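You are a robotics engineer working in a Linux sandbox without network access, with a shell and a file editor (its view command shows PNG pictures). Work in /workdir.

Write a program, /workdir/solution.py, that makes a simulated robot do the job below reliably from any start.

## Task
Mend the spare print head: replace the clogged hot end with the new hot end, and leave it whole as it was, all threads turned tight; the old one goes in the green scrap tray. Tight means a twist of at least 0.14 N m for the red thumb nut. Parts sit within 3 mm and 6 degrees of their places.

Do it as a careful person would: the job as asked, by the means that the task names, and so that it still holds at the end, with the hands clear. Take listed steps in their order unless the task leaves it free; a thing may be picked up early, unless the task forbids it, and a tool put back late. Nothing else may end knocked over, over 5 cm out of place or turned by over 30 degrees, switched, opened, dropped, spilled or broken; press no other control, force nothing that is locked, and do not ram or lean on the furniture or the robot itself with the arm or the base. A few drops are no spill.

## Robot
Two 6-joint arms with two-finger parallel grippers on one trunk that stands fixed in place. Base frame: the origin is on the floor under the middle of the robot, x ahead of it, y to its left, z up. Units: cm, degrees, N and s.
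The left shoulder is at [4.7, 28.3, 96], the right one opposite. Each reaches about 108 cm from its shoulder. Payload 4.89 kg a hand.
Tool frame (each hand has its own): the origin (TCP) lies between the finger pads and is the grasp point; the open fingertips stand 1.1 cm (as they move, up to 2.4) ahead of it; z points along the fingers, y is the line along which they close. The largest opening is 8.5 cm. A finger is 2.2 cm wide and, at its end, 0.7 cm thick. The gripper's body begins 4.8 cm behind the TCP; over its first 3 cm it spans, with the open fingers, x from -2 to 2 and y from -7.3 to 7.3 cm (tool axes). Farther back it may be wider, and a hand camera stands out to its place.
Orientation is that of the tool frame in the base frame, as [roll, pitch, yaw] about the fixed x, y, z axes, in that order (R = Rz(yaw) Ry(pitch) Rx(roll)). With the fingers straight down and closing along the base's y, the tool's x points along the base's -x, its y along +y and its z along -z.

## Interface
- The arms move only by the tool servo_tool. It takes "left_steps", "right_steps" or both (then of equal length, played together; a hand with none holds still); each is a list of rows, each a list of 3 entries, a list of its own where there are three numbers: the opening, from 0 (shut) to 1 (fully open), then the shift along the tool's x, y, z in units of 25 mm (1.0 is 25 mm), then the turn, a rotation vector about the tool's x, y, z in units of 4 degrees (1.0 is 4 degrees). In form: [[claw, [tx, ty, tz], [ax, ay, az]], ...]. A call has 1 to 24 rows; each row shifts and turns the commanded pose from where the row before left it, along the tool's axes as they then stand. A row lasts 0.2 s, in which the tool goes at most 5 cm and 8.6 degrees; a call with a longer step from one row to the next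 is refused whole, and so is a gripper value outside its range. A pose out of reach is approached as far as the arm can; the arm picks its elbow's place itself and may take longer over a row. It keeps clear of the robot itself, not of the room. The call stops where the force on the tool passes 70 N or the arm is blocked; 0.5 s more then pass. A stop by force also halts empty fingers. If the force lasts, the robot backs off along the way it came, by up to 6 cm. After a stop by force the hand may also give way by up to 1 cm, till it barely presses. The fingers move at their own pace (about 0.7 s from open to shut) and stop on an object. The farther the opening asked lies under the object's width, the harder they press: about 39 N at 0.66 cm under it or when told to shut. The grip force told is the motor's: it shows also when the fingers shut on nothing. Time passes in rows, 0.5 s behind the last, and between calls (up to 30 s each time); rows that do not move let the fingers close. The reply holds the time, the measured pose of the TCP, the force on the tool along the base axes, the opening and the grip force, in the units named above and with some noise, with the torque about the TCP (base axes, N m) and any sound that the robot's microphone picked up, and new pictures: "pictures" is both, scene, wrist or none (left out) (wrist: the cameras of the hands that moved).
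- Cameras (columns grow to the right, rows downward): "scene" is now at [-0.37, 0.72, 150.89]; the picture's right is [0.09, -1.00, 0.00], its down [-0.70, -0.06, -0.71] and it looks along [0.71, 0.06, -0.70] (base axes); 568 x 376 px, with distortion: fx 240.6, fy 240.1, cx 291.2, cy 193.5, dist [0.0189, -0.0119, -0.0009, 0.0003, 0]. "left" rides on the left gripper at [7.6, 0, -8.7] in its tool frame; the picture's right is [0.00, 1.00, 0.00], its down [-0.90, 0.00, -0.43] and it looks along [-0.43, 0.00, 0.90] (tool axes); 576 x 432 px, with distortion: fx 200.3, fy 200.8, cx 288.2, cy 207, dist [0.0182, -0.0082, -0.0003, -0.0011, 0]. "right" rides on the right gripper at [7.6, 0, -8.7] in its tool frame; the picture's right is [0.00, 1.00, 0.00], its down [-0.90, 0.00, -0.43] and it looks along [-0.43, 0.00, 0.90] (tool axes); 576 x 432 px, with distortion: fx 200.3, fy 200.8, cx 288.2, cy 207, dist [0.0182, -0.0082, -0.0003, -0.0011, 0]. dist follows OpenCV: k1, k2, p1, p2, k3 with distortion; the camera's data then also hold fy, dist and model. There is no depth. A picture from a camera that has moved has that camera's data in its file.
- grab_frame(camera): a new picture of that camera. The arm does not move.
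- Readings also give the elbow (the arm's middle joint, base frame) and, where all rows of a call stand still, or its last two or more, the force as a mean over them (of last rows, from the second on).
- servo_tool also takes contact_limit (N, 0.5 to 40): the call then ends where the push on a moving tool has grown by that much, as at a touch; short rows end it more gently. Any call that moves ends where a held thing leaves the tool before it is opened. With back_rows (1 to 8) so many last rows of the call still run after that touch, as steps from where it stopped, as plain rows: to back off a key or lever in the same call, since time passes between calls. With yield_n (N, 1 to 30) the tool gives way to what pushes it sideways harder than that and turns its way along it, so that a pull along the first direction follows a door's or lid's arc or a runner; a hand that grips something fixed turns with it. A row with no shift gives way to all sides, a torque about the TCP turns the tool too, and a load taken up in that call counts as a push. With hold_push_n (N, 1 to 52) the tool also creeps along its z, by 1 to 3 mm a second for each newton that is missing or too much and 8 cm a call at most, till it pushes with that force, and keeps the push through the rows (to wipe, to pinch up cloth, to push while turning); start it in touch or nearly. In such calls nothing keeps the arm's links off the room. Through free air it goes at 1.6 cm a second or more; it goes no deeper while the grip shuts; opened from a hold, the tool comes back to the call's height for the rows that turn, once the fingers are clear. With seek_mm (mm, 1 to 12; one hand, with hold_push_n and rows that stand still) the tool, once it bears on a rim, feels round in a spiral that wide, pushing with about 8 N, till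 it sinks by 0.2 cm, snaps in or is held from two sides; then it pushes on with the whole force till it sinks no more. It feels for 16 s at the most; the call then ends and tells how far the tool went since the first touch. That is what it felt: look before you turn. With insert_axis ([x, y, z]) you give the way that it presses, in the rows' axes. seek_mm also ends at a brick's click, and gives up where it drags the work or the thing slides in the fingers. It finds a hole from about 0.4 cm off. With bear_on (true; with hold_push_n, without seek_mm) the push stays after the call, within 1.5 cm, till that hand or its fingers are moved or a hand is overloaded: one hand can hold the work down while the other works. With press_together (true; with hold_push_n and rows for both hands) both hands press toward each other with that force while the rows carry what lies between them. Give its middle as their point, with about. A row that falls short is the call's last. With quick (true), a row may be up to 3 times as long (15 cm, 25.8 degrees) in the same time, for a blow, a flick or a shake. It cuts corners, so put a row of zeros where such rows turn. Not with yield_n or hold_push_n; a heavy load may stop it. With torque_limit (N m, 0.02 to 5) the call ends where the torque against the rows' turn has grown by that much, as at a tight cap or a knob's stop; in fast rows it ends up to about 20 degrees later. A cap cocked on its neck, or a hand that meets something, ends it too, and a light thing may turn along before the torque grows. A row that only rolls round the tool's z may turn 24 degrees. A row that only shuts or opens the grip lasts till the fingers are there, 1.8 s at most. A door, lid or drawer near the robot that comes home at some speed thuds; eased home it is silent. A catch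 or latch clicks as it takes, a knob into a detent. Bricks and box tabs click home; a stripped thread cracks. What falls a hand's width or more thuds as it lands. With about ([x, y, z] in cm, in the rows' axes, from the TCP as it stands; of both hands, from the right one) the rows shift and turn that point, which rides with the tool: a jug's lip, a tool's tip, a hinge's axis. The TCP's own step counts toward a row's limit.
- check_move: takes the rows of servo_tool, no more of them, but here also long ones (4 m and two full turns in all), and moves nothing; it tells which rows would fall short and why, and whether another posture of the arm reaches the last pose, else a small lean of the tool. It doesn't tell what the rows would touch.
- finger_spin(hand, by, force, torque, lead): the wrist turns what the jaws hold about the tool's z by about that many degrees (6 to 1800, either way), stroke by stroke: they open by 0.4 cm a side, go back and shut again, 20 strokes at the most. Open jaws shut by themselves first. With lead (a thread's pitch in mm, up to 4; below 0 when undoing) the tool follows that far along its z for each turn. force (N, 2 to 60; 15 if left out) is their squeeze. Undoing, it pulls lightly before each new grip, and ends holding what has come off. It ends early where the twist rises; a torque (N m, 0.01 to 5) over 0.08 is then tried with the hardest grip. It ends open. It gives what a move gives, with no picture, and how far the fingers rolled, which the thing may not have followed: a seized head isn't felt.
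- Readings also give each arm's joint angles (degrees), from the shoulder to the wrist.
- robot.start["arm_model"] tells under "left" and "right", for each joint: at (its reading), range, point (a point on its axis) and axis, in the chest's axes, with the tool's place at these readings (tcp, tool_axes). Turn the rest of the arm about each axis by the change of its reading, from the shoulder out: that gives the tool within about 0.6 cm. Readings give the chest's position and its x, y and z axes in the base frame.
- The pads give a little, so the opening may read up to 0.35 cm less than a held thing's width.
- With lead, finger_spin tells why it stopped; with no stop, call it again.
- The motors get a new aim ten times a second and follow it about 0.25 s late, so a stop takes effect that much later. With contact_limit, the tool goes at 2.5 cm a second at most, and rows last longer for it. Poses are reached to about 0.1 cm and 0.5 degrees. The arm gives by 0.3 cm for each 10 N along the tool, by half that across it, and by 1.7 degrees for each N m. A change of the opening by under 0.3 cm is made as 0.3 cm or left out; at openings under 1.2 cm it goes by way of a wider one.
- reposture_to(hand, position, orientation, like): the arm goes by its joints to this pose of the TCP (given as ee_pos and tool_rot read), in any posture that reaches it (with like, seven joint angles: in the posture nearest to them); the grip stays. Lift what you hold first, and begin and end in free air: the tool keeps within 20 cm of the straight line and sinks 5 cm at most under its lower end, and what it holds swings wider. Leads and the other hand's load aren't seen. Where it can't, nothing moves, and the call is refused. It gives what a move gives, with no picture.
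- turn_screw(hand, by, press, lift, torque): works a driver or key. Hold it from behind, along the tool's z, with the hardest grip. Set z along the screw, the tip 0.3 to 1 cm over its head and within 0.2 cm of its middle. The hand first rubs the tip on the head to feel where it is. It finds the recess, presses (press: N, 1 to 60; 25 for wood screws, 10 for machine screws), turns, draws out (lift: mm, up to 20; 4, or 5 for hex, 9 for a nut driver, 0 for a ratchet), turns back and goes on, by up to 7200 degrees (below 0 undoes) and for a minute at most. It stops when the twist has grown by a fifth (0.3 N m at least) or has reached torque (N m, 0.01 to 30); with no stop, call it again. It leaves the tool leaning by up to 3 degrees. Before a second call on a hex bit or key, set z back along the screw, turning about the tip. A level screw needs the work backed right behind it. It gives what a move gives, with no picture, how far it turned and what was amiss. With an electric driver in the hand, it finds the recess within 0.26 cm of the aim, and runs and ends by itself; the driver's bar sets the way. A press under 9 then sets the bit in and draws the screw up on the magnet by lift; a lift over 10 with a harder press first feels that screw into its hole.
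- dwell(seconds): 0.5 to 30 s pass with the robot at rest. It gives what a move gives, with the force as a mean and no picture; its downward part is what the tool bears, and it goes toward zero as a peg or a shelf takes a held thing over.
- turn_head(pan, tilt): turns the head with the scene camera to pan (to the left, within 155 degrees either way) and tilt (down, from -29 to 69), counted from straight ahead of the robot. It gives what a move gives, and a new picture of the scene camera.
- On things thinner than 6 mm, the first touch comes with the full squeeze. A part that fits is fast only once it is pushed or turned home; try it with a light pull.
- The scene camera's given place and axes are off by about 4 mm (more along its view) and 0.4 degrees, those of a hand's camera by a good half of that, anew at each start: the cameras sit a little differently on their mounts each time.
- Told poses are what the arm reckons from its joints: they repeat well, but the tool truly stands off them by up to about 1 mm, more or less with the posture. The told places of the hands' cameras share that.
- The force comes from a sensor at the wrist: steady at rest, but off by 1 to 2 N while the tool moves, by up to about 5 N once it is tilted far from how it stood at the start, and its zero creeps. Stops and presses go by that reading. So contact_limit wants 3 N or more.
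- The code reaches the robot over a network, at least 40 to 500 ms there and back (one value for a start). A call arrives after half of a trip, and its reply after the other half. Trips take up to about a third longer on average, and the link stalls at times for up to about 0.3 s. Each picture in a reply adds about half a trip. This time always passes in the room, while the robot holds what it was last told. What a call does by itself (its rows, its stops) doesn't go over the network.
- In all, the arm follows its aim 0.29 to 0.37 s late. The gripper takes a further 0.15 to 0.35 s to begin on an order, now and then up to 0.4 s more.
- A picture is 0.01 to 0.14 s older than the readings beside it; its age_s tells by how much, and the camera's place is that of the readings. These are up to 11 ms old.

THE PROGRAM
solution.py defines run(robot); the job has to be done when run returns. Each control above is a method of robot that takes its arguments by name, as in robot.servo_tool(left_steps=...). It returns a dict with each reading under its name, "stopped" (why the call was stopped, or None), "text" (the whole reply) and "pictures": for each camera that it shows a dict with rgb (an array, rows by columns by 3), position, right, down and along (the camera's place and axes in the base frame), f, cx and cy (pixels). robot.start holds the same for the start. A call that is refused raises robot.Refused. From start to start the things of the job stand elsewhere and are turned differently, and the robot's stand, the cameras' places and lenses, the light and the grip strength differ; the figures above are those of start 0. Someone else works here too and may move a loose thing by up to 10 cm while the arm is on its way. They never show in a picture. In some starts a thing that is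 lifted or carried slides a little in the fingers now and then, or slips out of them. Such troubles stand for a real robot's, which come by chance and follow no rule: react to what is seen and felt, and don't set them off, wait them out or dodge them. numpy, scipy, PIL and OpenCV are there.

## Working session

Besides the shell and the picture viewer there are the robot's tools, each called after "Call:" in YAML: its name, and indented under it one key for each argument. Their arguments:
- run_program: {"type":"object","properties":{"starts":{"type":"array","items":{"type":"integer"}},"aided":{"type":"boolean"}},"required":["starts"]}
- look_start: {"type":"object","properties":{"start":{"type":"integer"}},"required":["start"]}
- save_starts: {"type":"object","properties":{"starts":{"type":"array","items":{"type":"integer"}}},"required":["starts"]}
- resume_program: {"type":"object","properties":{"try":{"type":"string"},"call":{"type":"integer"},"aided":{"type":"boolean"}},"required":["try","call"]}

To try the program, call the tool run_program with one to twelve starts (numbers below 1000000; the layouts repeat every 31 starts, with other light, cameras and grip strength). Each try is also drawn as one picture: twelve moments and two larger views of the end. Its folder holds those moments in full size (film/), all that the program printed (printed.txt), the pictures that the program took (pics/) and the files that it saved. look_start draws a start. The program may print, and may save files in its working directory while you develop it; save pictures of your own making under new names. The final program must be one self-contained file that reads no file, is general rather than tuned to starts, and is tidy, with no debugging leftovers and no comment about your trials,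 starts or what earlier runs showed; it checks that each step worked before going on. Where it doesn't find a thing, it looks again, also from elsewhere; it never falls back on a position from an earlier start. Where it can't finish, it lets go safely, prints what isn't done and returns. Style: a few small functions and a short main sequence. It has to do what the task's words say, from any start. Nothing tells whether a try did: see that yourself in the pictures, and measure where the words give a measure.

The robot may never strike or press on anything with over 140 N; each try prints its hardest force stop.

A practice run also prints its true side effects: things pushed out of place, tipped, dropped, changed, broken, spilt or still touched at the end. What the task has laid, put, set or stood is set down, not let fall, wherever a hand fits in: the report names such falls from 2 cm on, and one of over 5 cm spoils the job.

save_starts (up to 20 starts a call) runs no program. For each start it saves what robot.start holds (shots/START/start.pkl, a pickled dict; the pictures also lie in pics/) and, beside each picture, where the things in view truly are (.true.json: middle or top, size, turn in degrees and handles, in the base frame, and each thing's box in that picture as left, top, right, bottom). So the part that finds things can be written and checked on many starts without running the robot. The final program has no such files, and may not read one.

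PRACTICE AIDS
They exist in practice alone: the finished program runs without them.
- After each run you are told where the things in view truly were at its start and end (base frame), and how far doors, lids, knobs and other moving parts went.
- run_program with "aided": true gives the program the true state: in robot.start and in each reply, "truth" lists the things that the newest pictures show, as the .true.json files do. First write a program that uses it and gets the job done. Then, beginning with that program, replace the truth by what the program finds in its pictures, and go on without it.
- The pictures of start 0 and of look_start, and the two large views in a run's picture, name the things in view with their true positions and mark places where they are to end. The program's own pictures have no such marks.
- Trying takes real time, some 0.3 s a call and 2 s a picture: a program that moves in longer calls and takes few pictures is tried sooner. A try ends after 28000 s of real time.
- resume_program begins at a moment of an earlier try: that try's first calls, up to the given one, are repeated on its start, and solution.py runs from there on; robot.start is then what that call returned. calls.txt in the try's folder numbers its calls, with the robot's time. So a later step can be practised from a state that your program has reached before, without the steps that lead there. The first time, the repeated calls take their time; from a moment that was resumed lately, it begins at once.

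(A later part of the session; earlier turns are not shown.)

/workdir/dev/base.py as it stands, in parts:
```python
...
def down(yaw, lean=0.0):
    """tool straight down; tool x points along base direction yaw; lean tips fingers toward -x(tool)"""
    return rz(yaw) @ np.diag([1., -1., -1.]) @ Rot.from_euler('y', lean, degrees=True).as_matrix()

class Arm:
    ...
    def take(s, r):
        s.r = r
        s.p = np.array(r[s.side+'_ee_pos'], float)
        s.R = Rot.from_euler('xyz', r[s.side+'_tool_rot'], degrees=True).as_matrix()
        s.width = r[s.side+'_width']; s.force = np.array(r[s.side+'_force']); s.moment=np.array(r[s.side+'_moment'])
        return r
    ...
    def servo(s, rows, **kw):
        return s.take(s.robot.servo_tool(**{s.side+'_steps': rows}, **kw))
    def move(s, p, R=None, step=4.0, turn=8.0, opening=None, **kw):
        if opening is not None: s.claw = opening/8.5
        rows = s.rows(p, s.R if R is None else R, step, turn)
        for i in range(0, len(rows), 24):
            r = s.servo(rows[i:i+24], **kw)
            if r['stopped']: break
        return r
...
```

Call:
run_program:
  starts: [0]
  aided: true

```text
start 0: the program ran to its end; ended at 59 s after 44 calls; force stops 0; side effects: none; picture: runs/004_start0/film.png
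truly, at the start (base frame, cm): spare print head middle [74.9, -3.9, 83.0], turned -62.0 degrees; new hot end middle [87.7, -9.8, 81.1], turned 175.0 degrees; fan shroud middle [75.7, -5.4, 83.6], turned -62.0 degrees; red thumb nut middle [72.5, -7.1, 85.7], turned -62.0 degrees; red thumb nut middle [78.8, -3.7, 85.7], turned -62.0 degrees; clogged hot end middle [75.9, -5.9, 83.0], turned -62.0 degrees; green scrap tray top [61.5, 11.3, 80.4], turned -45.0 degrees; cross screwdriver middle [62.9, 46.0, 92.5], turned 39.0 degrees; green scrap tray middle [61.5, 11.3, 81.1], turned -45.0 degrees; red spare gear middle [70.7, 26.2, 80.7], turned -5.0 degrees; blue spare gear middle [77.1, 24.7, 80.7], turned -25.0 degrees; yellow spare gear middle [77.8, 18.4, 80.7], turned -45.0 degrees; yellow filament offcut middle [77.9, 29.9, 80.1], turned -37.0 degrees; dryer heat dial middle [88.8, 21.7, 84.2], turned to 0.0 degrees (shut 0.0, open 240.0); wiping cloth middle [45.5, 62.2, 91.3], its own corners [[28.5, 62.5, 91.3], [44.6, 45.6, 91.4], [61.7, 61.8, 91.3], [45.6, 78.6, 91.3]], 100% lying open; printed case lid middle [85.9, 12.4, 80.8], turned -41.0 degrees
truly, at the end (base frame, cm): spare print head middle [74.9, -3.9, 83.0], turned -62.0 degrees; new hot end middle [87.7, -9.8, 81.1], turned 175.0 degrees; fan shroud middle [75.7, -5.4, 83.6], turned -62.0 degrees; red thumb nut middle [72.5, -7.1, 85.7], turned -62.0 degrees; red thumb nut middle [78.8, -3.7, 85.7], turned -62.0 degrees; clogged hot end middle [75.9, -5.9, 83.0], turned -62.0 degrees; green scrap tray top [61.5, 11.3, 80.4], turned -45.0 degrees; hex key middle [103.9, -9.2, 80.2], turned 130.0 degrees; pliers middle [103.9, 0.4, 80.8], turned -37.0 degrees; half printed block middle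 [96.5, 9.5, 80.6], turned -17.0 degrees; printed case lid middle [85.9, 12.4, 80.8], turned -41.0 degrees; white calibration cube middle [101.1, 10.6, 81.0], turned -37.0 degrees; dryer start button middle [93.9, 17.6, 84.5], slid to -0.0 (shut 0.0, open 0.2); green calibration cube middle [104.6, 13.5, 81.0], turned -12.0 degrees; cross screwdriver middle [62.9, 46.0, 92.5], turned 39.0 degrees; yellow spare gear middle [77.8, 18.4, 80.7], turned -45.0 degrees
truly, parts that move: dryer heat dial turns from 0 (shut) to 240 (open) degrees: 0 at the start, 0 to 0 on the way, 0 at the end; dryer start button slides from 0 (shut) to 2 (open) mm: -0 at the start, -0 to -0 on the way, -0 at the end
, -32.31, 113.9]
right joints allow a turn about the tool's z of: [250.0, -90.0]
chest position: [-0.01, -0.01, 96.01]
chest axes: [[1.0, 0.0, 0.0], [0.0, 1.0, 0.0], [0.0, 0.0, 1.0]]
head pan, tilt: [5.0, 44.5]
[{'name': 'spare print head', 'centre': [74.9, -3.9, 83.0], 'size': [13.7, 10.4, 6.0], 'yaw': -62.0, 'tilt': 0, 'foot_top_z': [80.0, 86.0]}, {'name': 'new hot end', 'centre': [87.7, -9.8, 81.1], 'size': [6.2, 2.4, 2.2], 'yaw': 175.0, 'tilt': 0, 'foot_top_z': [80.0, 82.2]}, {'name': 'fan shroud', 'centre': [75.7, -5.4, 83.6], 'size': [4.2, 9.4, 4.0], 'yaw': -62.0, 'tilt': 0, 'foot_top_z': [81.6, 85.6]}, {'name': 'red thumb nut', 'centre': [72.5, -7.1, 85.7], 'size': [2.2, 2.1, 2.2], 'yaw': -62.0, 'tilt': 0, 'foot_top_z': [84.6, 86.8]}, {'name': 'red thumb nut', 'centre': [78.8, -3.7, 85.7], 'size': [2.2, 2.1, 2.2], 'yaw': -62.0, 'tilt': 0, 'foot_top_z': [84.6, 86.8]}, {'name': 'clogged hot end', 'centre': [75.9, -5.9, 83.0], 'size': [6.2, 2.4, 2.2], 'yaw': -62.0, 'tilt': 0, 'foot_top_z': [81.9, 84.1]}, {'name': 'green scrap tray', 'top': [61.5, 11.3, 80.4], 'size': [11.0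, 9.0], 'yaw': -45.0}, {'name': 'hex key', 'centre': [103.9, -9.2, 80.2], 'size': [9.5, 3.6, 0.5], 'yaw': 130.0, 'tilt': 0, 'foot_top_z': [80.0, 80.5], 'handles': [[105.7, -8.9, 80.2]]}, {'name': 'pliers', 'centre': [103.9, 0.4, 80.8], 'size': [17.3, 4.0, 1.6], 'yaw': -37.0, 'tilt': 1, 'foot_top_z': [79.8, 81.7], 'handles': [[101.1, 3.4, 80.7]]}, {'name': 'half printed block', 'centre': [96.5, 9.5, 80.6], 'size': [4.4, 3.0, 1.2], 'yaw': -17.0, 'tilt': 0, 'foot_top_z': [80.0, 81.2]}, {'name': 'printed case lid', 'centre': [85.9, 12.4, 80.8], 'size': [12.0, 8.0, 1.6], 'yaw': -41.0, 'tilt': 0, 'foot_top_z': [80.0, 81.6]}, {'name': 'white calibration cube', 'centre': [101.1, 10.6, 81.0], 'size': [2.0, 2.0, 2.0], 'yaw': -37.0, 'tilt': 0, 'foot_top_z': [80.0, 82.0]}, {'name': 'dryer start button', 'centre': [93.9, 17.6, 84.5], 'handles': [[93.8, 17.4, 84.5]], 'moves': 'slides', 'axis': [0.71, 0.71, 0.0], 'now': -0.0, 'shut_open': [0.0, 0.2]}, {'name': 'green calibration cube', 'centre': [104.6, 13.5, 81.0], 'size': [2.0, 2.0, 2.0], 'yaw': -12.0, 'tilt': 0, 'foot_top_z': [80.0, 82.0]}, {'name': 'cross screwdriver', 'centre': [62.9, 46.0, 92.5], 'size': [20.4, 3.4, 3.1], 'yaw': 39.0, 'tilt': 0, 'foot_top_z': [91.0, 94.1], 'handles': [[58.5, 42.4, 92.5]]}, {'name': 'yellow spare gear', 'centre': [77.8, 18.4, 80.7], 'size': [4.8, 4.8, 1.4], 'yaw': -45.0, 'tilt': 0, 'foot_top_z': [80.0, 81.4]}]
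```

```bash
cd /workdir/runs/004_start0; ls . pics film; cat calls.txt | head -60; cut -c1-300 printed.txt | head -80
```

```text
.:
calls.txt
film
film.png
pics
printed.txt
shots.pkl
solution.py

film:
00_0s.png
01_5s.png
02_11s.png
03_17s.png
04_25s.png
05_30s.png
06_36s.png
07_41s.png
08_46s.png
09_52s.png
10_57s.png
11_59s.png

pics:
000_left.json
000_left.png
000_right.json
000_right.png
000_scene.json
000_scene.png
004_right.json
004_right.png
009_right.json
009_right.png
014_right.json
014_right.png
019_right.json
019_right.png
024_right.json
024_right.png
029_right.json
029_right.png
034_right.json
034_right.png
039_right.json
039_right.png
043_right.json
043_right.png
049_right.json
049_right.png
054_right.json
054_right.png
1 1.6 s servo_tool
2 4.0 s servo_tool
3 4.9 s servo_tool
4 5.1 s grab_frame
5 6.1 s servo_tool
6 8.7 s servo_tool
7 9.8 s servo_tool
8 9.9 s grab_frame
9 11.2 s servo_tool
10 14.3 s servo_tool
11 15.5 s servo_tool
12 15.6 s grab_frame
13 16.9 s servo_tool
14 18.4 s servo_tool
15 19.8 s servo_tool
16 19.9 s grab_frame
17 21.4 s servo_tool
18 24.5 s servo_tool
19 25.7 s servo_tool
20 25.8 s grab_frame
21 27.1 s servo_tool
22 28.6 s servo_tool
23 30.0 s servo_tool
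24 30.1 s grab_frame
25 31.5 s servo_tool
26 34.7 s servo_tool
27 35.7 s servo_tool
28 35.8 s grab_frame
29 36.8 s servo_tool
30 40.0 s servo_tool
31 41.4 s servo_tool
32 41.5 s grab_frame
33 43.0 s servo_tool
34 44.7 s servo_tool
35 46.2 s servo_tool
36 46.4 s grab_frame
37 47.8 s servo_tool
38 50.2 s servo_tool
39 51.5 s servo_tool
40 51.7 s grab_frame
41 53.4 s servo_tool
42 56.9 s servo_tool
43 58.4 s servo_tool
44 58.6 s grab_frame
<class 'list'> [{'name': 'spare print head', 'centre': [74.9, -3.9, 83.0], 'size': [13.7, 10.4, 6.0], 'yaw': -62.0, 'tilt': 0, 'foot_top_z': [80.0, 86.0]}, {'name': 'new hot end', 'centre': [87.7, -9.8, 81.1], 'size': [6.2, 2.4, 2.2], 'yaw': 175.0, 'tilt': 0, 'foot_top_z': [80.0, 82.2]}, {'name': 'f
go [78.74939914 -5.4        92.50565915]
time: 4.9
left_ee_pos: [54.32, 24.05, 110.91]
left_tool_rot: [179.9, 0.0, -180.0]
left_force: [1.1, 1.1, -0.7]
left_moment: [-0.16, 0.15, -0.02]
left_width: 8.5
left_grasp_force: 0.0
left_joint angles: [5.4, 1.0, 0.0, 93.9, 94.9, 90.1, 5.4]
left_elbow: [6.69, 41.2, 138.5]
right_ee_pos: [77.07, -8.05, 97.94]
right_tool_rot: [179.6, -22.3, -179.8]
right_force: [-0.5, 0.5, 0.6]
right_moment: [-0.09, -0.09, 0.05]
right_width: 8.5
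right_grasp_force: 0.1
right_joint angles: [14.0, 69.4, 0.0, 1.1, 48.9, 84.4, 12.8]
right_elbow: [44.39, -31.72, 111.01]
right hand out of reach, approached as far as the arm can: row 1 (row 1: joint 3 at its end (1 is at the shoulder); short by 0.9 cm and 1.0 degrees)
right joints allow a turn about the tool's z of: [160.0, -180.0]
chest position: [-0.0, 0.0, 96.01]
chest axes: [[1.0, 0.0, -0.0001], [0.0, 1.0, -0.0001], [0.0001, 0.0001, 1.0]]
head pan, tilt: [5.0, 44.5]
[{'name': 'spare print head', 'centre': [74.9, -3.9, 83.0], 'size': [13.7, 10.4, 6.0], 'yaw': -62.0, 'tilt': 0, 'foot_top_z': [80.0, 86.0]}, {'name': 'new hot end', 'centre': [87.7, -9.8, 81.1], 'size': [6.2, 2.4, 2.2], 'yaw': 175.0, 'tilt': 0, 'foot_top_z': [80.0, 82.2]}, {'name': 'fan shroud', 'ce
go [75.83614675 -5.6560548  90.251     ]
time: 9.8
left_ee_pos: [54.3, 24.05, 110.93]
left_tool_rot: [179.9, 0.0, -180.0]
left_force: [0.5, 0.5, -0.3]
left_moment: [-0.06, 0.09, -0.02]
left_width: 8.5
left_grasp_force: 0.1
left_joint angles: [5.4, 1.0, 0.0, 93.9, 94.9, 90.1, 5.4]
left_elbow: [6.69, 41.2, 138.5]
right_ee_pos: [75.79, -5.67, 90.23]
right_tool_rot: [-180.0, 0.0, 117.9]
right_force: [-0.1, -0.2, 0.0]
right_moment: [0.02, -0.02, 0.02]
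right_width: 8.5
right_grasp_force: 0.1
right_joint angles: [17.7, 45.1, 0.0, 62.0, 107.1, 90.0, 79.8]
right_elbow: [34.52, -32.21, 125.99]
right joints allow a turn about the tool's z of: [90.0, -250.0]
chest position: [-0.02, -0.01, 96.01]
chest axes: [[1.0, 0.0, 0.0001], [0.0, 1.0, 0.0], [-0.0001, 0.0, 1.0]]
head pan, tilt: [5.0, 44.5]
[{'name': 'spare print head', 'centre': [74.9, -3.9, 83.0], 'size': [13.7, 10.4, 6.0], 'yaw': -62.0, 'tilt': 0, 'foot_top_z': [80.0, 86.0]}, {'name': 'new hot end', 'centre': [87.7, -9.8, 81.1], 'size': [6.2, 2.4, 2.2], 'yaw': 175.0, 'tilt': 0, 'foot_top_z': [80.0, 82.2]}, {'name': 'fan shroud', 'ce
go [75.9560548  -5.26385325 90.251     ]
time: 15.5
left_ee_pos: [54.3, 24.05, 110.93]
left_tool_rot: [179.9, 0.0, -180.0]
left_force: [-0.1, 0.3, -0.2]
left_moment: [-0.05, 0.01, -0.01]
left_width: 8.5
left_grasp_force: 0.0
left_joint angles: [5.4, 1.0, 0.0, 93.9, 94.9, 90.1, 5.4]
left_elbow: [6.69, 41.2, 138.5]
right_ee_pos: [75.95, -5.24, 90.31]
right_tool_rot: [179.9, -0.2, -152.3]
right_force: [0.2, 0.4, 0.0]
right_moment: [-0.06, 0.02, 0.02]
right_width: 8.5
right_grasp_force: 0.0
right_joint angles: [17.9, 45.6, 0.0, 60.9, 106.4, 90.0, -9.8]
right_elbow: [34.71, -32.0, 125.67]
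right joints allow a turn about the tool's z of: [180.0, -160.0]
chest position: [-0.02, -0.01, 96.01]
chest axes: [[1.0, 0.0, 0.0001], [0.0, 1.0, 0.0], [-0.0001, 0.0, 1.0]]
head pan, tilt: [5.0, 44.5]
[{'name': 'spare print head', 'centre': [74.9, -3.9, 83.0], 'size': [13.7, 10.4, 6.0], 'yaw': -62.0, 'tilt': 0, 'foot_top_z': [80.0, 86.0]}, {'name': 'new hot end', 'centre': [87.7, -9.8, 81.1], 'size': [6.2, 2.4, 2.2], 'yaw': 175.0, 'tilt': 0, 'foot_top_z': [80.0, 82.2]}, {'name': 'fan shroud', 'ce
go [73.45024529 -6.5962158  89.75041239]
time: 19.8
left_ee_pos: [54.32, 24.05, 110.92]
left_tool_rot: [179.9, 0.0, -180.0]
left_force: [1.0, 0.1, -0.6]
left_moment: [-0.01, 0.16, -0.01]
left_width: 8.5
left_grasp_force: 0.0
left_joint angles: [5.4, 1.0, 0.0, 93.9, 94.9, 90.1, 5.4]
```

View /workdir/runs/004_start0/film.png

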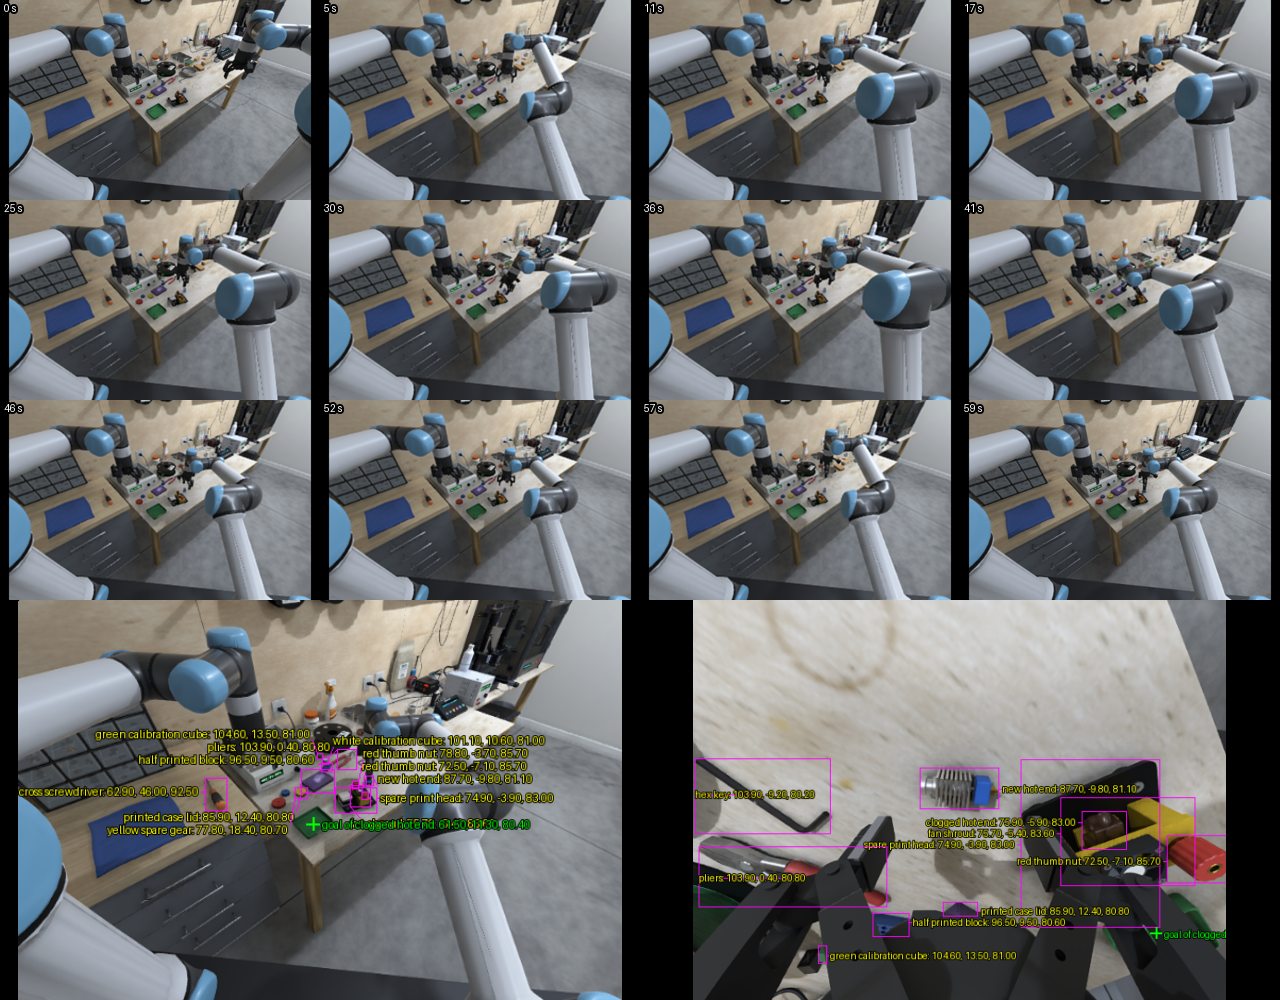

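```bash
cd /workdir; cat > dev/mont.py <<'E'
import sys,cv2,numpy as np
def mont(files,out,cols=3,crop=None,scale=1.0):
    ims=[]
    for f in files:
        im=cv2.imread(f) if isinstance(f,str) else f
        if crop: im=im[crop[1]:crop[3],crop[0]:crop[2]]
        if scale!=1: im=cv2.resize(im,None,fx=scale,fy=scale,interpolation=cv2.INTER_CUBIC if scale>1 else cv2.INTER_AREA)
        im=im.copy()
        if isinstance(f,str): cv2.putText(im,f.split('/')[-1][:-4],(3,14),0,0.5,(0,255,255),1)
        ims.append(im)
    h=max(i.shape[0] for i in ims); w=max(i.shape[1] for i in ims)
    rows=(len(ims)+cols-1)//cols
    M=np.zeros((rows*h,cols*w,3),np.uint8)
    for k,i in enumerate(ims): M[k//cols*h:k//cols*h+i.shape[0],k%cols*w:k%cols*w+i.shape[1]]=i
    cv2.imwrite(out,M)
if __name__=='__main__':
    import argparse
    p=argparse.ArgumentParser();p.add_argument('files',nargs='+');p.add_argument('-o',default='/tmp/m.png');p.add_argument('-c',type=int,default=3);p.add_argument('--crop');p.add_argument('-s',type=float,default=1)
    a=p.parse_args(); mont(a.files,a.o,a.c,a.crop and [int(x) for x in a.crop.split(',')],a.s)
E
P=runs/004_start0/pics
python3 dev/mont.py $P/009_right.png $P/014_right.png $P/019_right.png $P/024_right.png -c 2 --crop 178,110,398,300 -s 3.3 -o /tmp/m1.png
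python3 dev/mont.py $P/029_right.png $P/039_right.png $P/043_right.png $P/054_right.png -c 2 --crop 178,110,398,300 -s 3.3 -o /tmp/m2.png
```

```text
(no output)
```

View /tmp/m1.png

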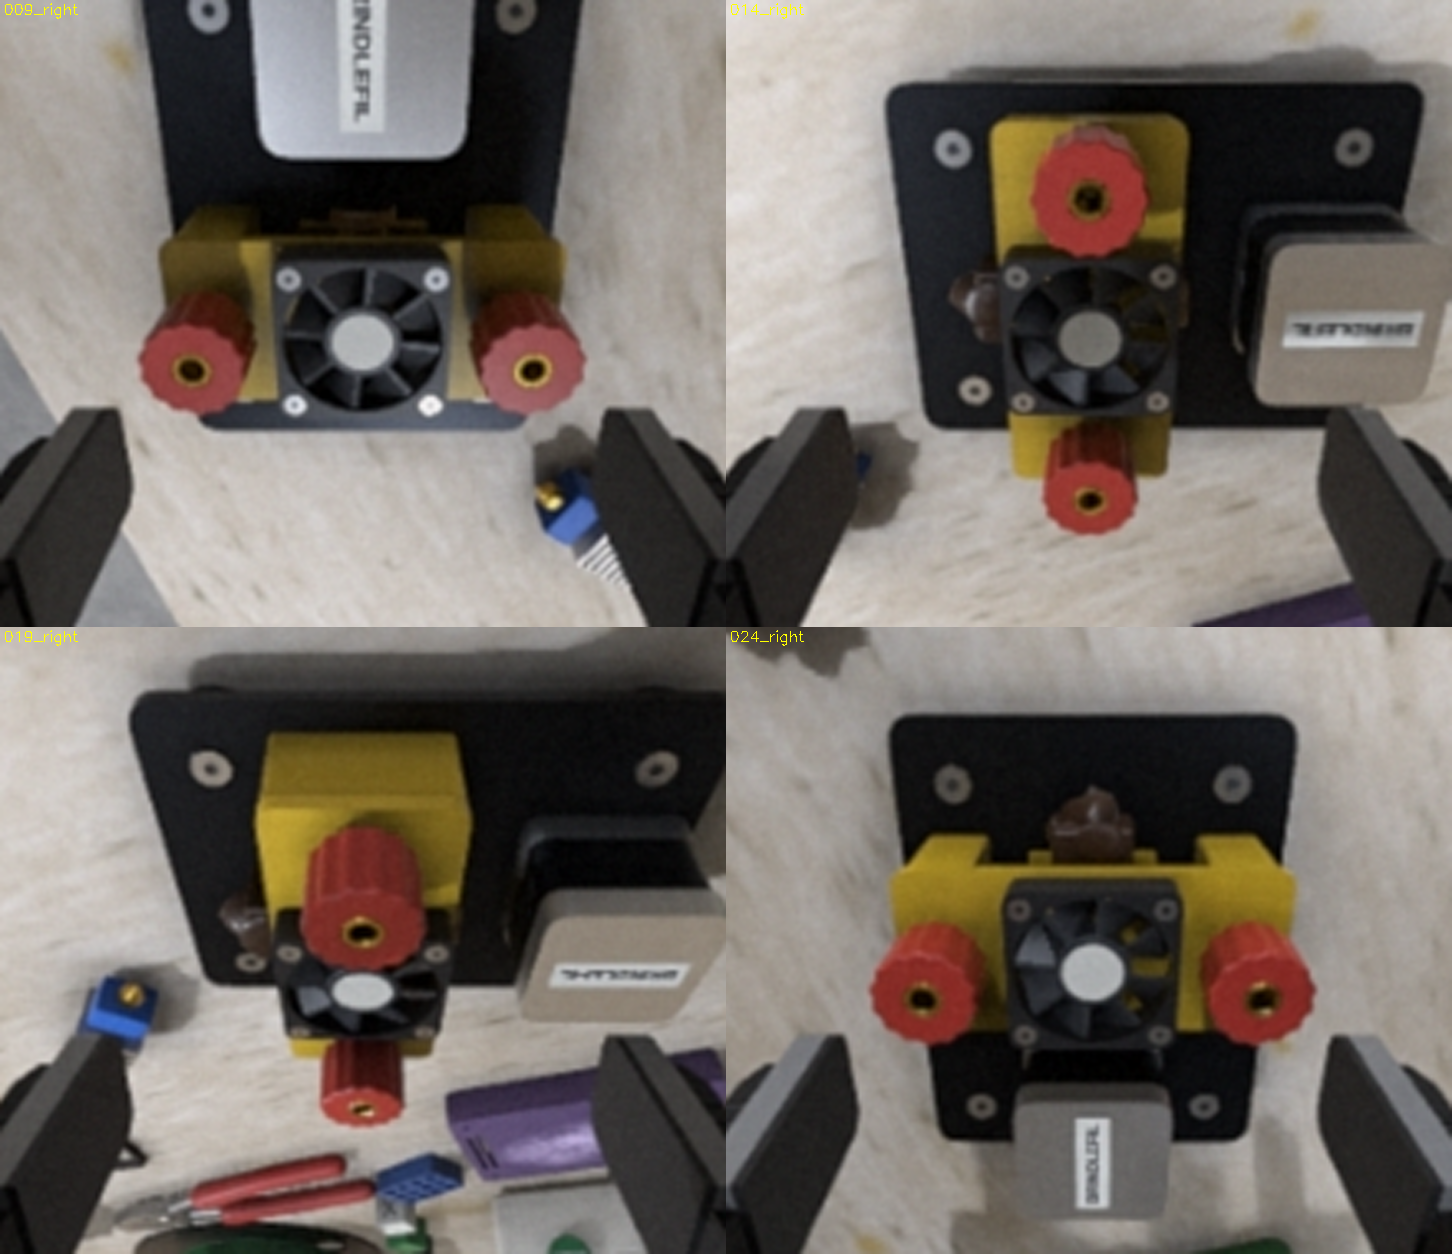

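View /tmp/m2.png

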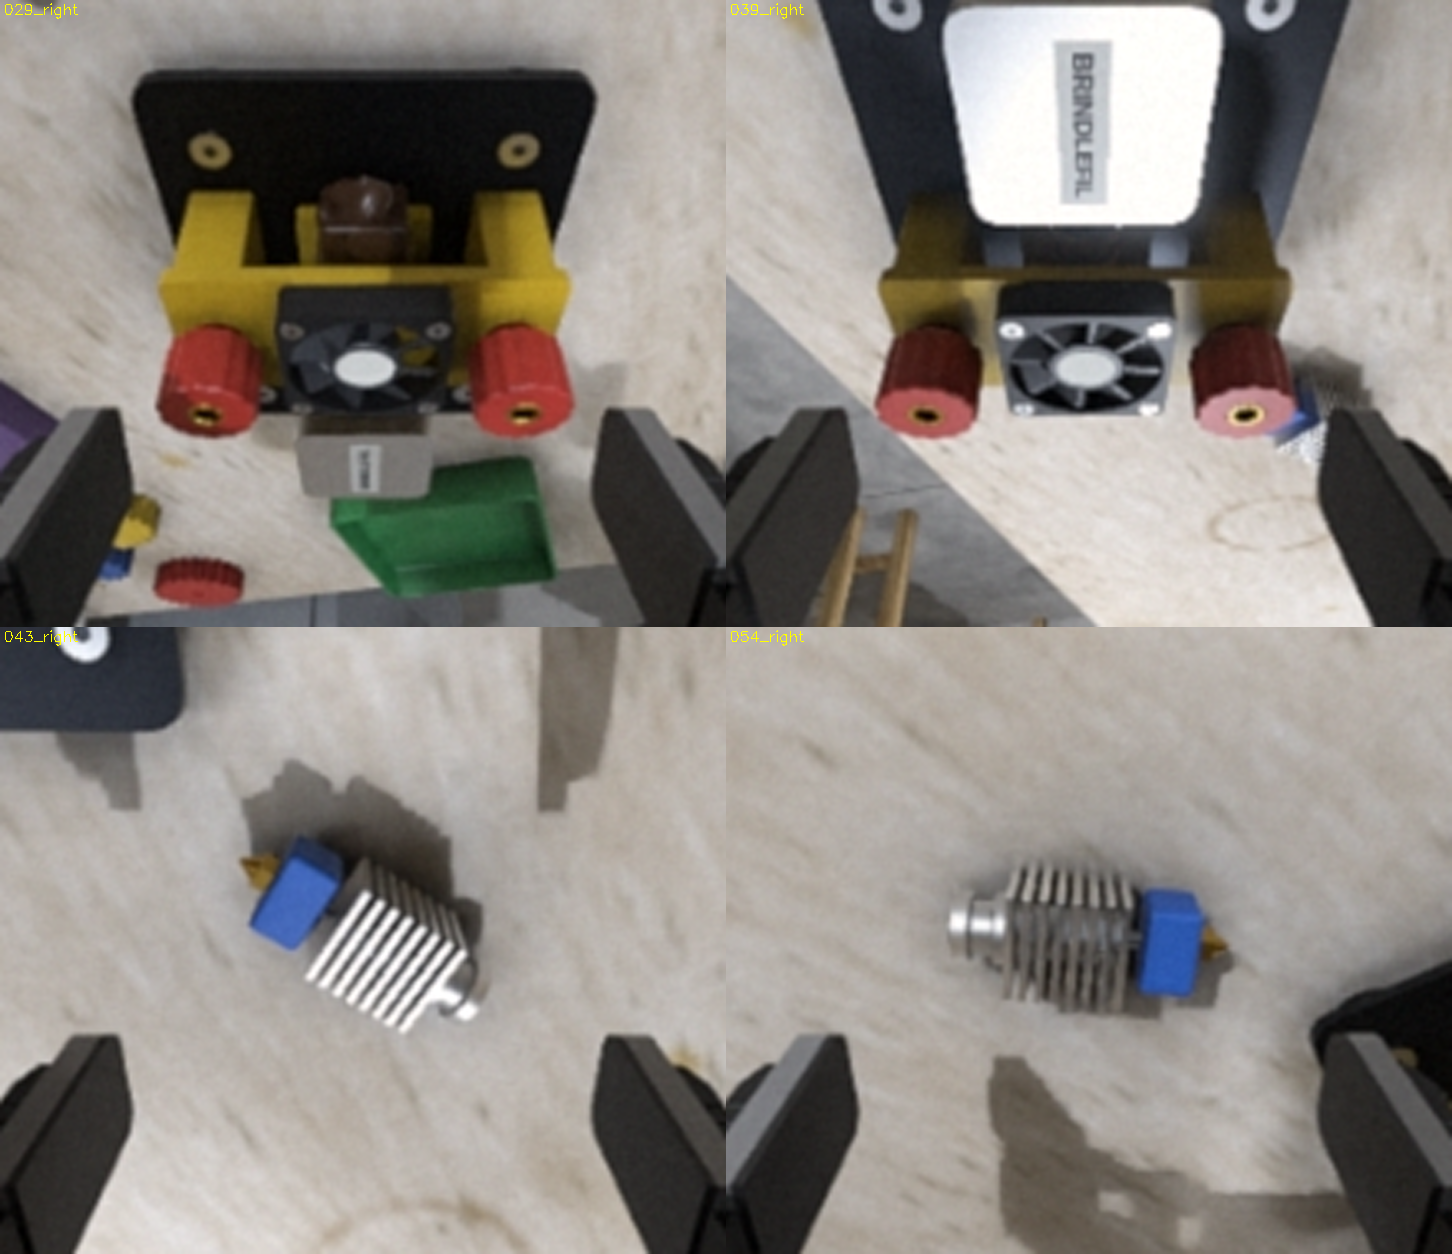

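```bash
cd /workdir; cat > dev/reach.py <<'E'
import json,pickle,numpy as np
d=pickle.load(open('shots/0/start.pkl','rb'))
m=d['arm_model']['right']
P=np.array(m['point']);A=np.array(m['axis'])
def perp(v,a): return v-a*(v@a)
print(np.linalg.norm(perp(P[3]-P[1],A[1])),np.linalg.norm(perp(P[4]-P[3],A[1])),np.linalg.norm(perp(P[6]-P[4],A[1])*[1,1,0]),(np.array(m['tcp'])-P[0])@A[1], P[4][2]-m['tcp'][2])
def margin(side,p,z):
    b=np.array([6,42*side]); r=np.linalg.norm(np.array(p[:2])-b)
    h=z+24.2-96
    return np.hypot(np.sqrt(81.7**2-h*h)+10,13.4)-r
for s in range(31):
    T={};nuts=[]
    for c in ['scene','left','right']:
        for t in json.load(open(f'shots/{s}/pics/000_{c}.true.json'))['things']:
            if 'centre' not in t: continue
            if t['name']=='red thumb nut' and t['centre'] not in nuts: nuts.append(t['centre'])
            T.setdefault(t['name'],t)
    o=f'{s:2d} '
    for side in (-1,1):
        o+=' | '+('R' if side<0 else 'L')+' nuts %5.1f %5.1f new %5.1f tray %5.1f'%(margin(side,nuts[0],90),margin(side,nuts[1],90),margin(side,T['new hot end']['centre'],83),margin(side,T['green scrap tray']['centre'],84) if 'green scrap tray' in T else 99)
    print(o)
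E
python3 dev/reach.py
cat > dev/explore2.py <<'E'
def show(r,names=('red thumb nut','spare print head','fan shroud')):
    print(r['time'],r['stopped'],r['right_ee_pos'],r['right_tool_rot'],r['right_force'],r['right_moment'],r['right_width'],r['right_grasp_force'])
    L=r['text'].split('\n')
    print('   ',[l for l in L if not l.startswith(('left_','right_','chest','head pan','time'))])
    for t in r.get('truth',[]):
        if t['name'] in names: print('      ',t['name'],t['centre'],t['yaw'],t['tilt'])
def run(robot):
    a = Arm(robot,'right')
    R=down(180)
    spot=np.array([84,-20,0.])
    a.move(spot+[0,0,90],R)
    for w in (8.5,5,4,3,2.2,0.0):
        a.move(spot+[0,0,83.2],R,opening=w)
        a.servo([[a.claw,[0,0,0],[0,0,0]]]*4)
        r=a.move(spot+[0,0,80.5],R,step=0.15,contact_limit=4); show(r)
    a.move(spot+[0,0,92],R,opening=3.4)
    n=np.array([72.5,-7.1,0])
    R=down(-62+180+90)
    a.move(n+[0,0,92],R)
    show(a.move(n+[0,0,88.1],R,step=1,contact_limit=5))
    show(robot.grab_frame(camera='right'))
    for k in range(8):
        r=a.take(robot.finger_spin(hand='right',by=-360,lead=-1.0,force=20)); show(r)
        show(robot.grab_frame(camera='right'))
        if a.r['right_grasp_force']>5: break
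E
cat dev/base.py dev/explore2.py > solution.py
```

```text
42.50203784857116 39.203910515190266 9.998887194421844 13.405255999999998 24.2
 0  | R nuts  15.5   8.4 new   4.1 tray  14.8 | L nuts   8.0   4.7 new  -4.8 tray  28.3
 1  | R nuts  10.5   3.8 new   2.0 tray   9.8 | L nuts   7.7   6.7 new -11.9 tray  26.7
 2  | R nuts   4.4  -2.5 new  10.7 tray   9.7 | L nuts   6.6   4.5 new   2.8 tray  31.5
 3  | R nuts   9.2   4.5 new  -2.7 tray   9.0 | L nuts  -1.9   0.1 new  -0.2 tray  17.3
 4  | R nuts  -2.1  -4.0 new  11.5 tray   4.7 | L nuts   5.2   9.9 new  12.5 tray  29.3
 5  | R nuts   5.7  -1.4 new  16.8 tray  13.9 | L nuts  -5.7  -9.2 new   4.6 tray  18.7
 6  | R nuts  10.9   6.4 new  -1.3 tray  14.5 | L nuts  -0.7   1.5 new -11.5 tray  23.5
 7  | R nuts  10.4   3.6 new  -4.0 tray  14.0 | L nuts  -1.1  -3.0 new -17.9 tray  18.6
 8  | R nuts   6.8   0.5 new   0.5 tray  14.5 | L nuts  -4.3  -5.2 new -17.8 tray  23.5
 9  | R nuts   4.7  -2.4 new  -3.3 tray   9.8 | L nuts   4.9   2.1 new -11.4 tray  26.7
10  | R nuts   8.1   1.1 new  -0.7 tray   9.6 | L nuts   2.3   0.0 new -11.4 tray  22.0
11  | R nuts   6.7  -0.3 new   0.9 tray   4.0 | L nuts  -1.0  -3.2 new -12.1 tray  15.6
12  | R nuts   8.0   2.3 new  -4.9 tray   9.0 | L nuts  -1.2  -0.6 new -12.9 tray  17.3
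13  | R nuts  12.1   7.1 new   4.1 tray  14.8 | L nuts   7.6   9.8 new  -2.7 tray  28.3
14  | R nuts  15.5   9.3 new   7.4 tray  14.5 | L nuts   5.4  -1.0 new -15.3 tray  23.5
15  | R nuts  15.2   9.6 new  29.2 tray  99.0 | L nuts  12.1  13.9 new  25.0 tray  99.0
16  | R nuts   9.9   3.0 new  21.0 tray  14.8 | L nuts   9.3   8.2 new  15.1 tray  28.3
17  | R nuts  11.9   5.0 new  19.5 tray  14.8 | L nuts   8.9   7.1 new  14.0 tray  28.3
18  | R nuts   9.0   2.5 new  -2.2 tray   9.0 | L nuts  -3.2  -4.5 new   1.8 tray  17.3
19  | R nuts  12.7   5.5 new  -3.4 tray  14.8 | L nuts   5.0   2.0 new -15.3 tray  28.3
20  | R nuts   7.7   0.7 new  -1.0 tray   9.0 | L nuts   0.3  -2.0 new -13.1 tray  17.3
21  | R nuts  12.0   9.2 new   8.4 tray  19.6 | L nuts  -9.7  -5.9 new   6.9 tray  24.6
22  | R nuts  10.5   3.3 new  11.0 tray  14.5 | L nuts   5.6   2.0 new  -8.9 tray  23.5
23  | R nuts  -0.3  -5.2 new  -5.6 tray   4.8 | L nuts   3.0   4.6 new -11.2 tray  24.9
24  | R nuts  10.8   5.0 new  14.2 tray  14.8 | L nuts   5.9   6.9 new  -3.3 tray  28.3
25  | R nuts  11.0   3.9 new  21.7 tray  18.9 | L nuts  -2.2  -5.0 new   4.2 tray  19.7
26  | R nuts  18.7  11.8 new   5.9 tray  14.8 | L nuts  12.3  11.4 new  19.2 tray  33.1
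27  | R nuts  -1.1  -7.5 new -10.2 tray  -0.3 | L nuts   9.0   8.1 new  -5.4 tray  27.0
28  | R nuts  15.7   9.0 new  -2.3 tray  14.8 | L nuts   8.7   7.7 new -17.8 tray  28.3
29  | R nuts   4.6  -0.1 new   3.8 tray  14.0 | L nuts  -7.5  -5.9 new -19.8 tray  18.6
30  | R nuts  -0.7  -7.6 new   4.0 tray   4.8 | L nuts   5.9   3.4 new   0.9 tray  24.9
```

Call:
run_program:
  starts: [0]
  aided: true

```text
start 0: the program crashed; ended at 43 s after 23 calls; force stops 0; side effects: none; picture: runs/005_start0/film.png
truly, at the start (base frame, cm): spare print head middle [74.9, -3.9, 83.0], turned -62.0 degrees; new hot end middle [87.7, -9.8, 81.1], turned 175.0 degrees; fan shroud middle [75.7, -5.4, 83.6], turned -62.0 degrees; red thumb nut middle [72.5, -7.1, 85.7], turned -62.0 degrees; red thumb nut middle [78.8, -3.7, 85.7], turned -62.0 degrees; clogged hot end middle [75.9, -5.9, 83.0], turned -62.0 degrees; green scrap tray top [61.5, 11.3, 80.4], turned -45.0 degrees; cross screwdriver middle [62.9, 46.0, 92.5], turned 39.0 degrees; green scrap tray middle [61.5, 11.3, 81.1], turned -45.0 degrees; red spare gear middle [70.7, 26.2, 80.7], turned -5.0 degrees; blue spare gear middle [77.1, 24.7, 80.7], turned -25.0 degrees; yellow spare gear middle [77.8, 18.4, 80.7], turned -45.0 degrees; yellow filament offcut middle [77.9, 29.9, 80.1], turned -37.0 degrees; dryer heat dial middle [88.8, 21.7, 84.2], turned to 0.0 degrees (shut 0.0, open 240.0); wiping cloth middle [45.5, 62.2, 91.3], its own corners [[28.5, 62.5, 91.3], [44.6, 45.6, 91.4], [61.7, 61.8, 91.3], [45.6, 78.6, 91.3]], 100% lying open; printed case lid middle [85.9, 12.4, 80.8], turned -41.0 degrees
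truly, at the end (base frame, cm): spare print head middle [74.9, -3.9, 83.0], turned -62.0 degrees; new hot end middle [87.7, -9.8, 81.1], turned 175.0 degrees; fan shroud middle [75.7, -5.4, 83.6], turned -62.0 degrees; red thumb nut middle [72.5, -7.1, 85.7], turned -62.0 degrees; red thumb nut middle [78.8, -3.7, 85.7], turned -62.0 degrees; clogged hot end middle [75.9, -5.9, 83.0], turned -62.0 degrees; green scrap tray top [61.5, 11.3, 80.4], turned -45.0 degrees; green scrap tray middle [61.5, 11.3, 81.1], turned -45.0 degrees; printed case lid middle [85.9, 12.4, 80.8], turned -41.0 degrees; yellow spare gear middle [77.8, 18.4, 80.7], turned -45.0 degrees; cross screwdriver middle [62.9, 46.0, 92.5], turned 39.0 degrees; half printed block middle [96.5, 9.5, 80.6], turned -17.0 degrees; pliers middle [103.9, 0.4, 80.8], turned -37.0 degrees; hex key middle [103.9, -9.2, 80.2], turned 130.0 degrees; dryer start button middle [93.9, 17.6, 84.5], slid to -0.0 (shut 0.0, open 0.2); blue spare gear middle [77.1, 24.7, 80.7], turned -25.0 degrees
truly, parts that move: dryer heat dial turns from 0 (shut) to 240 (open) degrees: 0 at the start, 0 to 0 on the way, 0 at the end; dryer start button slides from 0 (shut) to 2 (open) mm: -0 at the start, -0 to -0 on the way, -0 at the end
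4.9, -3.9, 83.0] -62.0 0
       fan shroud [75.7, -5.4, 83.6] -62.0 0
       red thumb nut [72.5, -7.1, 85.7] -62.0 0
       red thumb nut [78.8, -3.7, 85.7] -62.0 0
32.1 stopped in row 9 (right hand): the force on the tool changed by as much as was asked; the commanded pose now lies on the row's line, as far along as the tool got [84.03, -20.08, 82.42] [-180.0, 0.0, 180.0] [-0.1, 0.2, 0.5] [-0.04, 0.01, 0.0] 2.24 0.1
    ["right joints allow a turn about the tool's z of: [160.0, -180.0]", "stopped in row 9 (right hand): the force on the tool changed by as much as was asked; the commanded pose now lies on the row's line, as far along as the tool got"]
       spare print head [74.9, -3.9, 83.0] -62.0 0
       fan shroud [75.7, -5.4, 83.6] -62.0 0
       red thumb nut [72.5, -7.1, 85.7] -62.0 0
       red thumb nut [78.8, -3.7, 85.7] -62.0 0
37.6 stopped in row 8 (right hand): the force on the tool changed by as much as was asked; the commanded pose now lies on the row's line, as far along as the tool got [83.97, -19.99, 82.42] [-180.0, 0.0, 180.0] [-0.5, 0.2, 0.9] [-0.03, -0.05, 0.0] 0.0 28.1
    ["right joints allow a turn about the tool's z of: [160.0, -180.0]", "stopped in row 8 (right hand): the force on the tool changed by as much as was asked; the commanded pose now lies on the row's line, as far along as the tool got"]
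       spare print head [74.9, -3.9, 83.0] -62.0 0
       fan shroud [75.7, -5.4, 83.6] -62.0 0
       red thumb nut [72.5, -7.1, 85.7] -62.0 0
       red thumb nut [78.8, -3.7, 85.7] -62.0 0
43.0 None [72.5, -7.09, 88.15] [179.7, 0.2, -151.9] [0.0, 0.0, -0.3] [0.0, -0.02, 0.02] 3.39 0.0
    ["right joints allow a turn about the tool's z of: [180.0, -160.0]"]
       spare print head [74.9, -3.9, 83.0] -62.0 0
       fan shroud [75.7, -5.4, 83.6] -62.0 0
       red thumb nut [72.5, -7.1, 85.7] -62.0 0
       red thumb nut [78.8, -3.7, 85.7] -62.0 0
Traceback (most recent call last):
  File "solution.py", line 62, in run
    show(robot.grab_frame(camera='right'))
    ~~~~^^^^^^^^^^^^^^^^^^^^^^^^^^^^^^^^^^
  File "solution.py", line 43, in show
    print(r['time'],r['stopped'],r['right_ee_pos'],r['right_tool_rot'],r['right_force'],r['right_moment'],r['right_width'],r['right_grasp_force'])
          ~^^^^^^^^
KeyError: 'time'
```

```bash
cd /workdir; grep -v "^      " runs/005_start0/printed.txt | grep -v "^    \[" | sed 's/stopped in row.*got//' | head; cat runs/005_start0/calls.txt | tail -4
cat > dev/dbg.py <<'E'
def show(r,names=('red thumb nut','spare print head','fan shroud'),side='right'):
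    if 'time' in r:
        print(r['time'],str(r['stopped'])[:60],r[side+'_ee_pos'],r[side+'_tool_rot'],r[side+'_force'],r[side+'_moment'],r[side+'_width'],r[side+'_grasp_force'])
        L=r['text'].split('\n')
        print('   ',[l for l in L if not l.startswith(('left_','right_','chest','head pan','time','right joints','left joints'))])
    else:
        print('      ','; '.join(f"{t['name'][-6:]} {t['centre']} {t['yaw']} {t['tilt']}" for t in r.get('truth',[]) if t['name'] in names and 'centre' in t))
E
cat > dev/explore2.py <<'E'
def run(robot):
    a = Arm(robot,'right')
    for k in range(8):
        r=a.take(robot.finger_spin(hand='right',by=-360,lead=-1.0,force=20)); show(r)
        if k==0: print(list(r.keys()))
        show(robot.grab_frame(camera='right'))
        if a.r['right_grasp_force']>5: break
E
cat dev/base.py dev/dbg.py dev/explore2.py > solution.py
```

```text
9.4  [84.04, -20.05, 81.09] [-180.0, 0.0, 180.0] [0.0, 0.3, 1.1] [-0.05, 0.04, 0.0] 8.5 0.2
15.2  [83.95, -19.99, 82.11] [-180.0, 0.0, 180.0] [0.4, 0.3, 0.6] [-0.04, 0.05, 0.01] 5.04 0.1
21.0  [84.08, -19.99, 82.26] [-180.0, 0.0, 180.0] [-0.4, 0.1, 0.7] [-0.01, -0.04, 0.0] 4.03 0.0
26.5  [83.96, -19.97, 82.36] [-180.0, 0.0, 180.0] [0.1, 0.0, 0.3] [0.01, 0.01, 0.0] 3.04 0.0
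32.1  [84.03, -20.08, 82.42] [-180.0, 0.0, 180.0] [-0.1, 0.2, 0.5] [-0.04, 0.01, 0.0] 2.24 0.1
37.6  [83.97, -19.99, 82.42] [-180.0, 0.0, 180.0] [-0.5, 0.2, 0.9] [-0.03, -0.05, 0.0] 0.0 28.1
43.0 None [72.5, -7.09, 88.15] [179.7, 0.2, -151.9] [0.0, 0.0, -0.3] [0.0, -0.02, 0.02] 3.39 0.0
Traceback (most recent call last):
20 38.9 s servo_tool
21 40.7 s servo_tool
22 43.0 s servo_tool
23 43.1 s grab_frame
```

Call:
resume_program:
  try: "runs/005_start0"
  call: 22
  aided: true

```text
start 0: the program ran to its end; ended at 280 s after 12 calls; force stops 0; side effects: ph nut0 is still touched; picture: runs/006_start0/film.png
truly, at the start (base frame, cm): spare print head middle [74.9, -3.9, 83.0], turned -62.0 degrees; new hot end middle [87.7, -9.8, 81.1], turned 175.0 degrees; fan shroud middle [75.7, -5.4, 83.6], turned -62.0 degrees; red thumb nut middle [72.5, -7.1, 85.7], turned -62.0 degrees; red thumb nut middle [78.8, -3.7, 85.7], turned -62.0 degrees; clogged hot end middle [75.9, -5.9, 83.0], turned -62.0 degrees; green scrap tray top [61.5, 11.3, 80.4], turned -45.0 degrees; cross screwdriver middle [62.9, 46.0, 92.5], turned 39.0 degrees; green scrap tray middle [61.5, 11.3, 81.1], turned -45.0 degrees; red spare gear middle [70.7, 26.2, 80.7], turned -5.0 degrees; blue spare gear middle [77.1, 24.7, 80.7], turned -25.0 degrees; yellow spare gear middle [77.8, 18.4, 80.7], turned -45.0 degrees; yellow filament offcut middle [77.9, 29.9, 80.1], turned -37.0 degrees; dryer heat dial middle [88.8, 21.7, 84.2], turned to 0.0 degrees (shut 0.0, open 240.0); wiping cloth middle [45.5, 62.2, 91.3], its own corners [[28.5, 62.5, 91.3], [44.6, 45.6, 91.4], [61.7, 61.8, 91.3], [45.6, 78.6, 91.3]], 100% lying open; printed case lid middle [85.9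, 12.4, 80.8], turned -41.0 degrees
truly, at the end (base frame, cm): spare print head middle [74.7, -4.0, 83.0], turned -62.0 degrees; new hot end middle [87.7, -9.8, 81.1], turned 175.0 degrees; fan shroud middle [75.5, -5.5, 83.6], turned -62.0 degrees; red thumb nut middle [72.3, -7.1, 86.7], turned -46.0 degrees; red thumb nut middle [78.6, -3.8, 85.7], turned -62.0 degrees; clogged hot end middle [75.7, -6.0, 83.0], turned -62.0 degrees; green scrap tray top [61.5, 11.3, 80.4], turned -45.0 degrees; green scrap tray middle [61.5, 11.3, 81.1], turned -45.0 degrees; printed case lid middle [85.9, 12.4, 80.8], turned -41.0 degrees; yellow spare gear middle [77.8, 18.4, 80.7], turned -45.0 degrees; cross screwdriver middle [62.9, 46.0, 92.5], turned 39.0 degrees; half printed block middle [96.5, 9.5, 80.6], turned -17.0 degrees; pliers middle [103.9, 0.4, 80.8], turned -37.0 degrees; hex key middle [103.9, -9.2, 80.2], turned 130.0 degrees; dryer start button middle [93.9, 17.6, 84.5], slid to -0.0 (shut 0.0, open 0.2); blue spare gear middle [77.1, 24.7, 80.7], turned -25.0 degrees
truly, parts that move: dryer heat dial turns from 0 (shut) to 240 (open) degrees: 0 at the start, 0 to 0 on the way, 0 at the end; dryer start button slides from 0 (shut) to 2 (open) mm: -0 at the start, -0 to -0 on the way, -0 at the end
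89.0 None [72.44, -7.14, 88.23] [179.3, 0.1, -153.2] [0.2, 0.4, 0.3] [-0.05, 0.02, 0.01] 3.39 0.1
    ['fingers rolled: -360.0', 'strokes: 5']
['stopped', 'text', 'time', 'left_ee_pos', 'left_tool_rot', 'left_force', 'left_mean force', 'left_moment', 'left_width', 'left_grasp_force', 'left_joint angles', 'left_elbow', 'right_ee_pos', 'right_tool_rot', 'right_force', 'right_mean force', 'right_moment', 'right_width', 'right_grasp_force', 'right_joint angles', 'right_elbow', 'chest position', 'chest axes', 'head pan, tilt', 'fingers rolled', 'strokes', 'truth', 'pictures']
       t head [74.8, -4.0, 83.0] -62.0 0; shroud [75.6, -5.4, 83.6] -62.0 0; mb nut [72.4, -7.1, 85.8] -62.0 0; mb nut [78.8, -3.7, 85.7] -62.0 0
127.5 None [72.49, -7.13, 88.29] [178.7, 0.3, -153.3] [-0.2, -0.5, -0.3] [0.07, -0.02, 0.01] 3.33 0.1
    ['fingers rolled: -360.0', 'strokes: 4']
       t head [74.8, -4.0, 83.0] -62.0 0; shroud [75.6, -5.5, 83.6] -62.0 0; mb nut [72.4, -7.1, 85.9] -61.0 0; mb nut [78.8, -3.8, 85.7] -62.0 0
165.3 None [72.41, -7.16, 88.39] [178.1, 0.5, -153.4] [-0.1, -0.3, 0.4] [0.04, -0.01, 0.0] 3.39 0.0
    ['fingers rolled: -360.0', 'strokes: 4']
       t head [74.8, -4.0, 83.0] -62.0 0; shroud [75.6, -5.5, 83.6] -62.0 0; mb nut [72.4, -7.1, 85.9] -60.0 0; mb nut [78.7, -3.8, 85.7] -62.0 0
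204.2 None [72.33, -7.23, 88.54] [178.3, 0.1, -153.4] [0.0, 0.4, -0.1] [-0.05, 0.0, 0.0] 3.39 0.0
    ['fingers rolled: -360.0', 'strokes: 4']
       t head [74.8, -4.0, 83.0] -62.0 0; shroud [75.5, -5.5, 83.6] -62.0 0; mb nut [72.3, -7.2, 86.0] -57.0 0; mb nut [78.7, -3.8, 85.7] -62.0 0
244.5 None [72.31, -7.22, 88.67] [178.3, 0.1, -153.3] [0.4, 0.0, 0.2] [-0.01, 0.06, 0.0] 3.36 0.1
    ['fingers rolled: -360.0', 'strokes: 4']
       t head [74.7, -4.1, 83.0] -62.0 0; shroud [75.5, -5.5, 83.6] -62.0 0; mb nut [72.3, -7.2, 86.1] -51.0 0; mb nut [78.6, -3.8, 85.7] -62.0 0
279.5 it has come off its thread and is still held [72.34, -7.2, 89.29] [177.8, 0.2, -153.3] [0.2, 0.0, 0.0] [0.02, 0.02, -0.01] 2.13 38.7
    ['fingers rolled: -360.0', 'strokes: 4', 'stopped: it has come off its thread and is still held']
       t head [74.7, -4.0, 83.0] -62.0 0; shroud [75.5, -5.5, 83.6] -62.0 0; mb nut [72.3, -7.1, 86.7] -46.0 1; mb nut [78.6, -3.8, 85.7] -62.0 0
```

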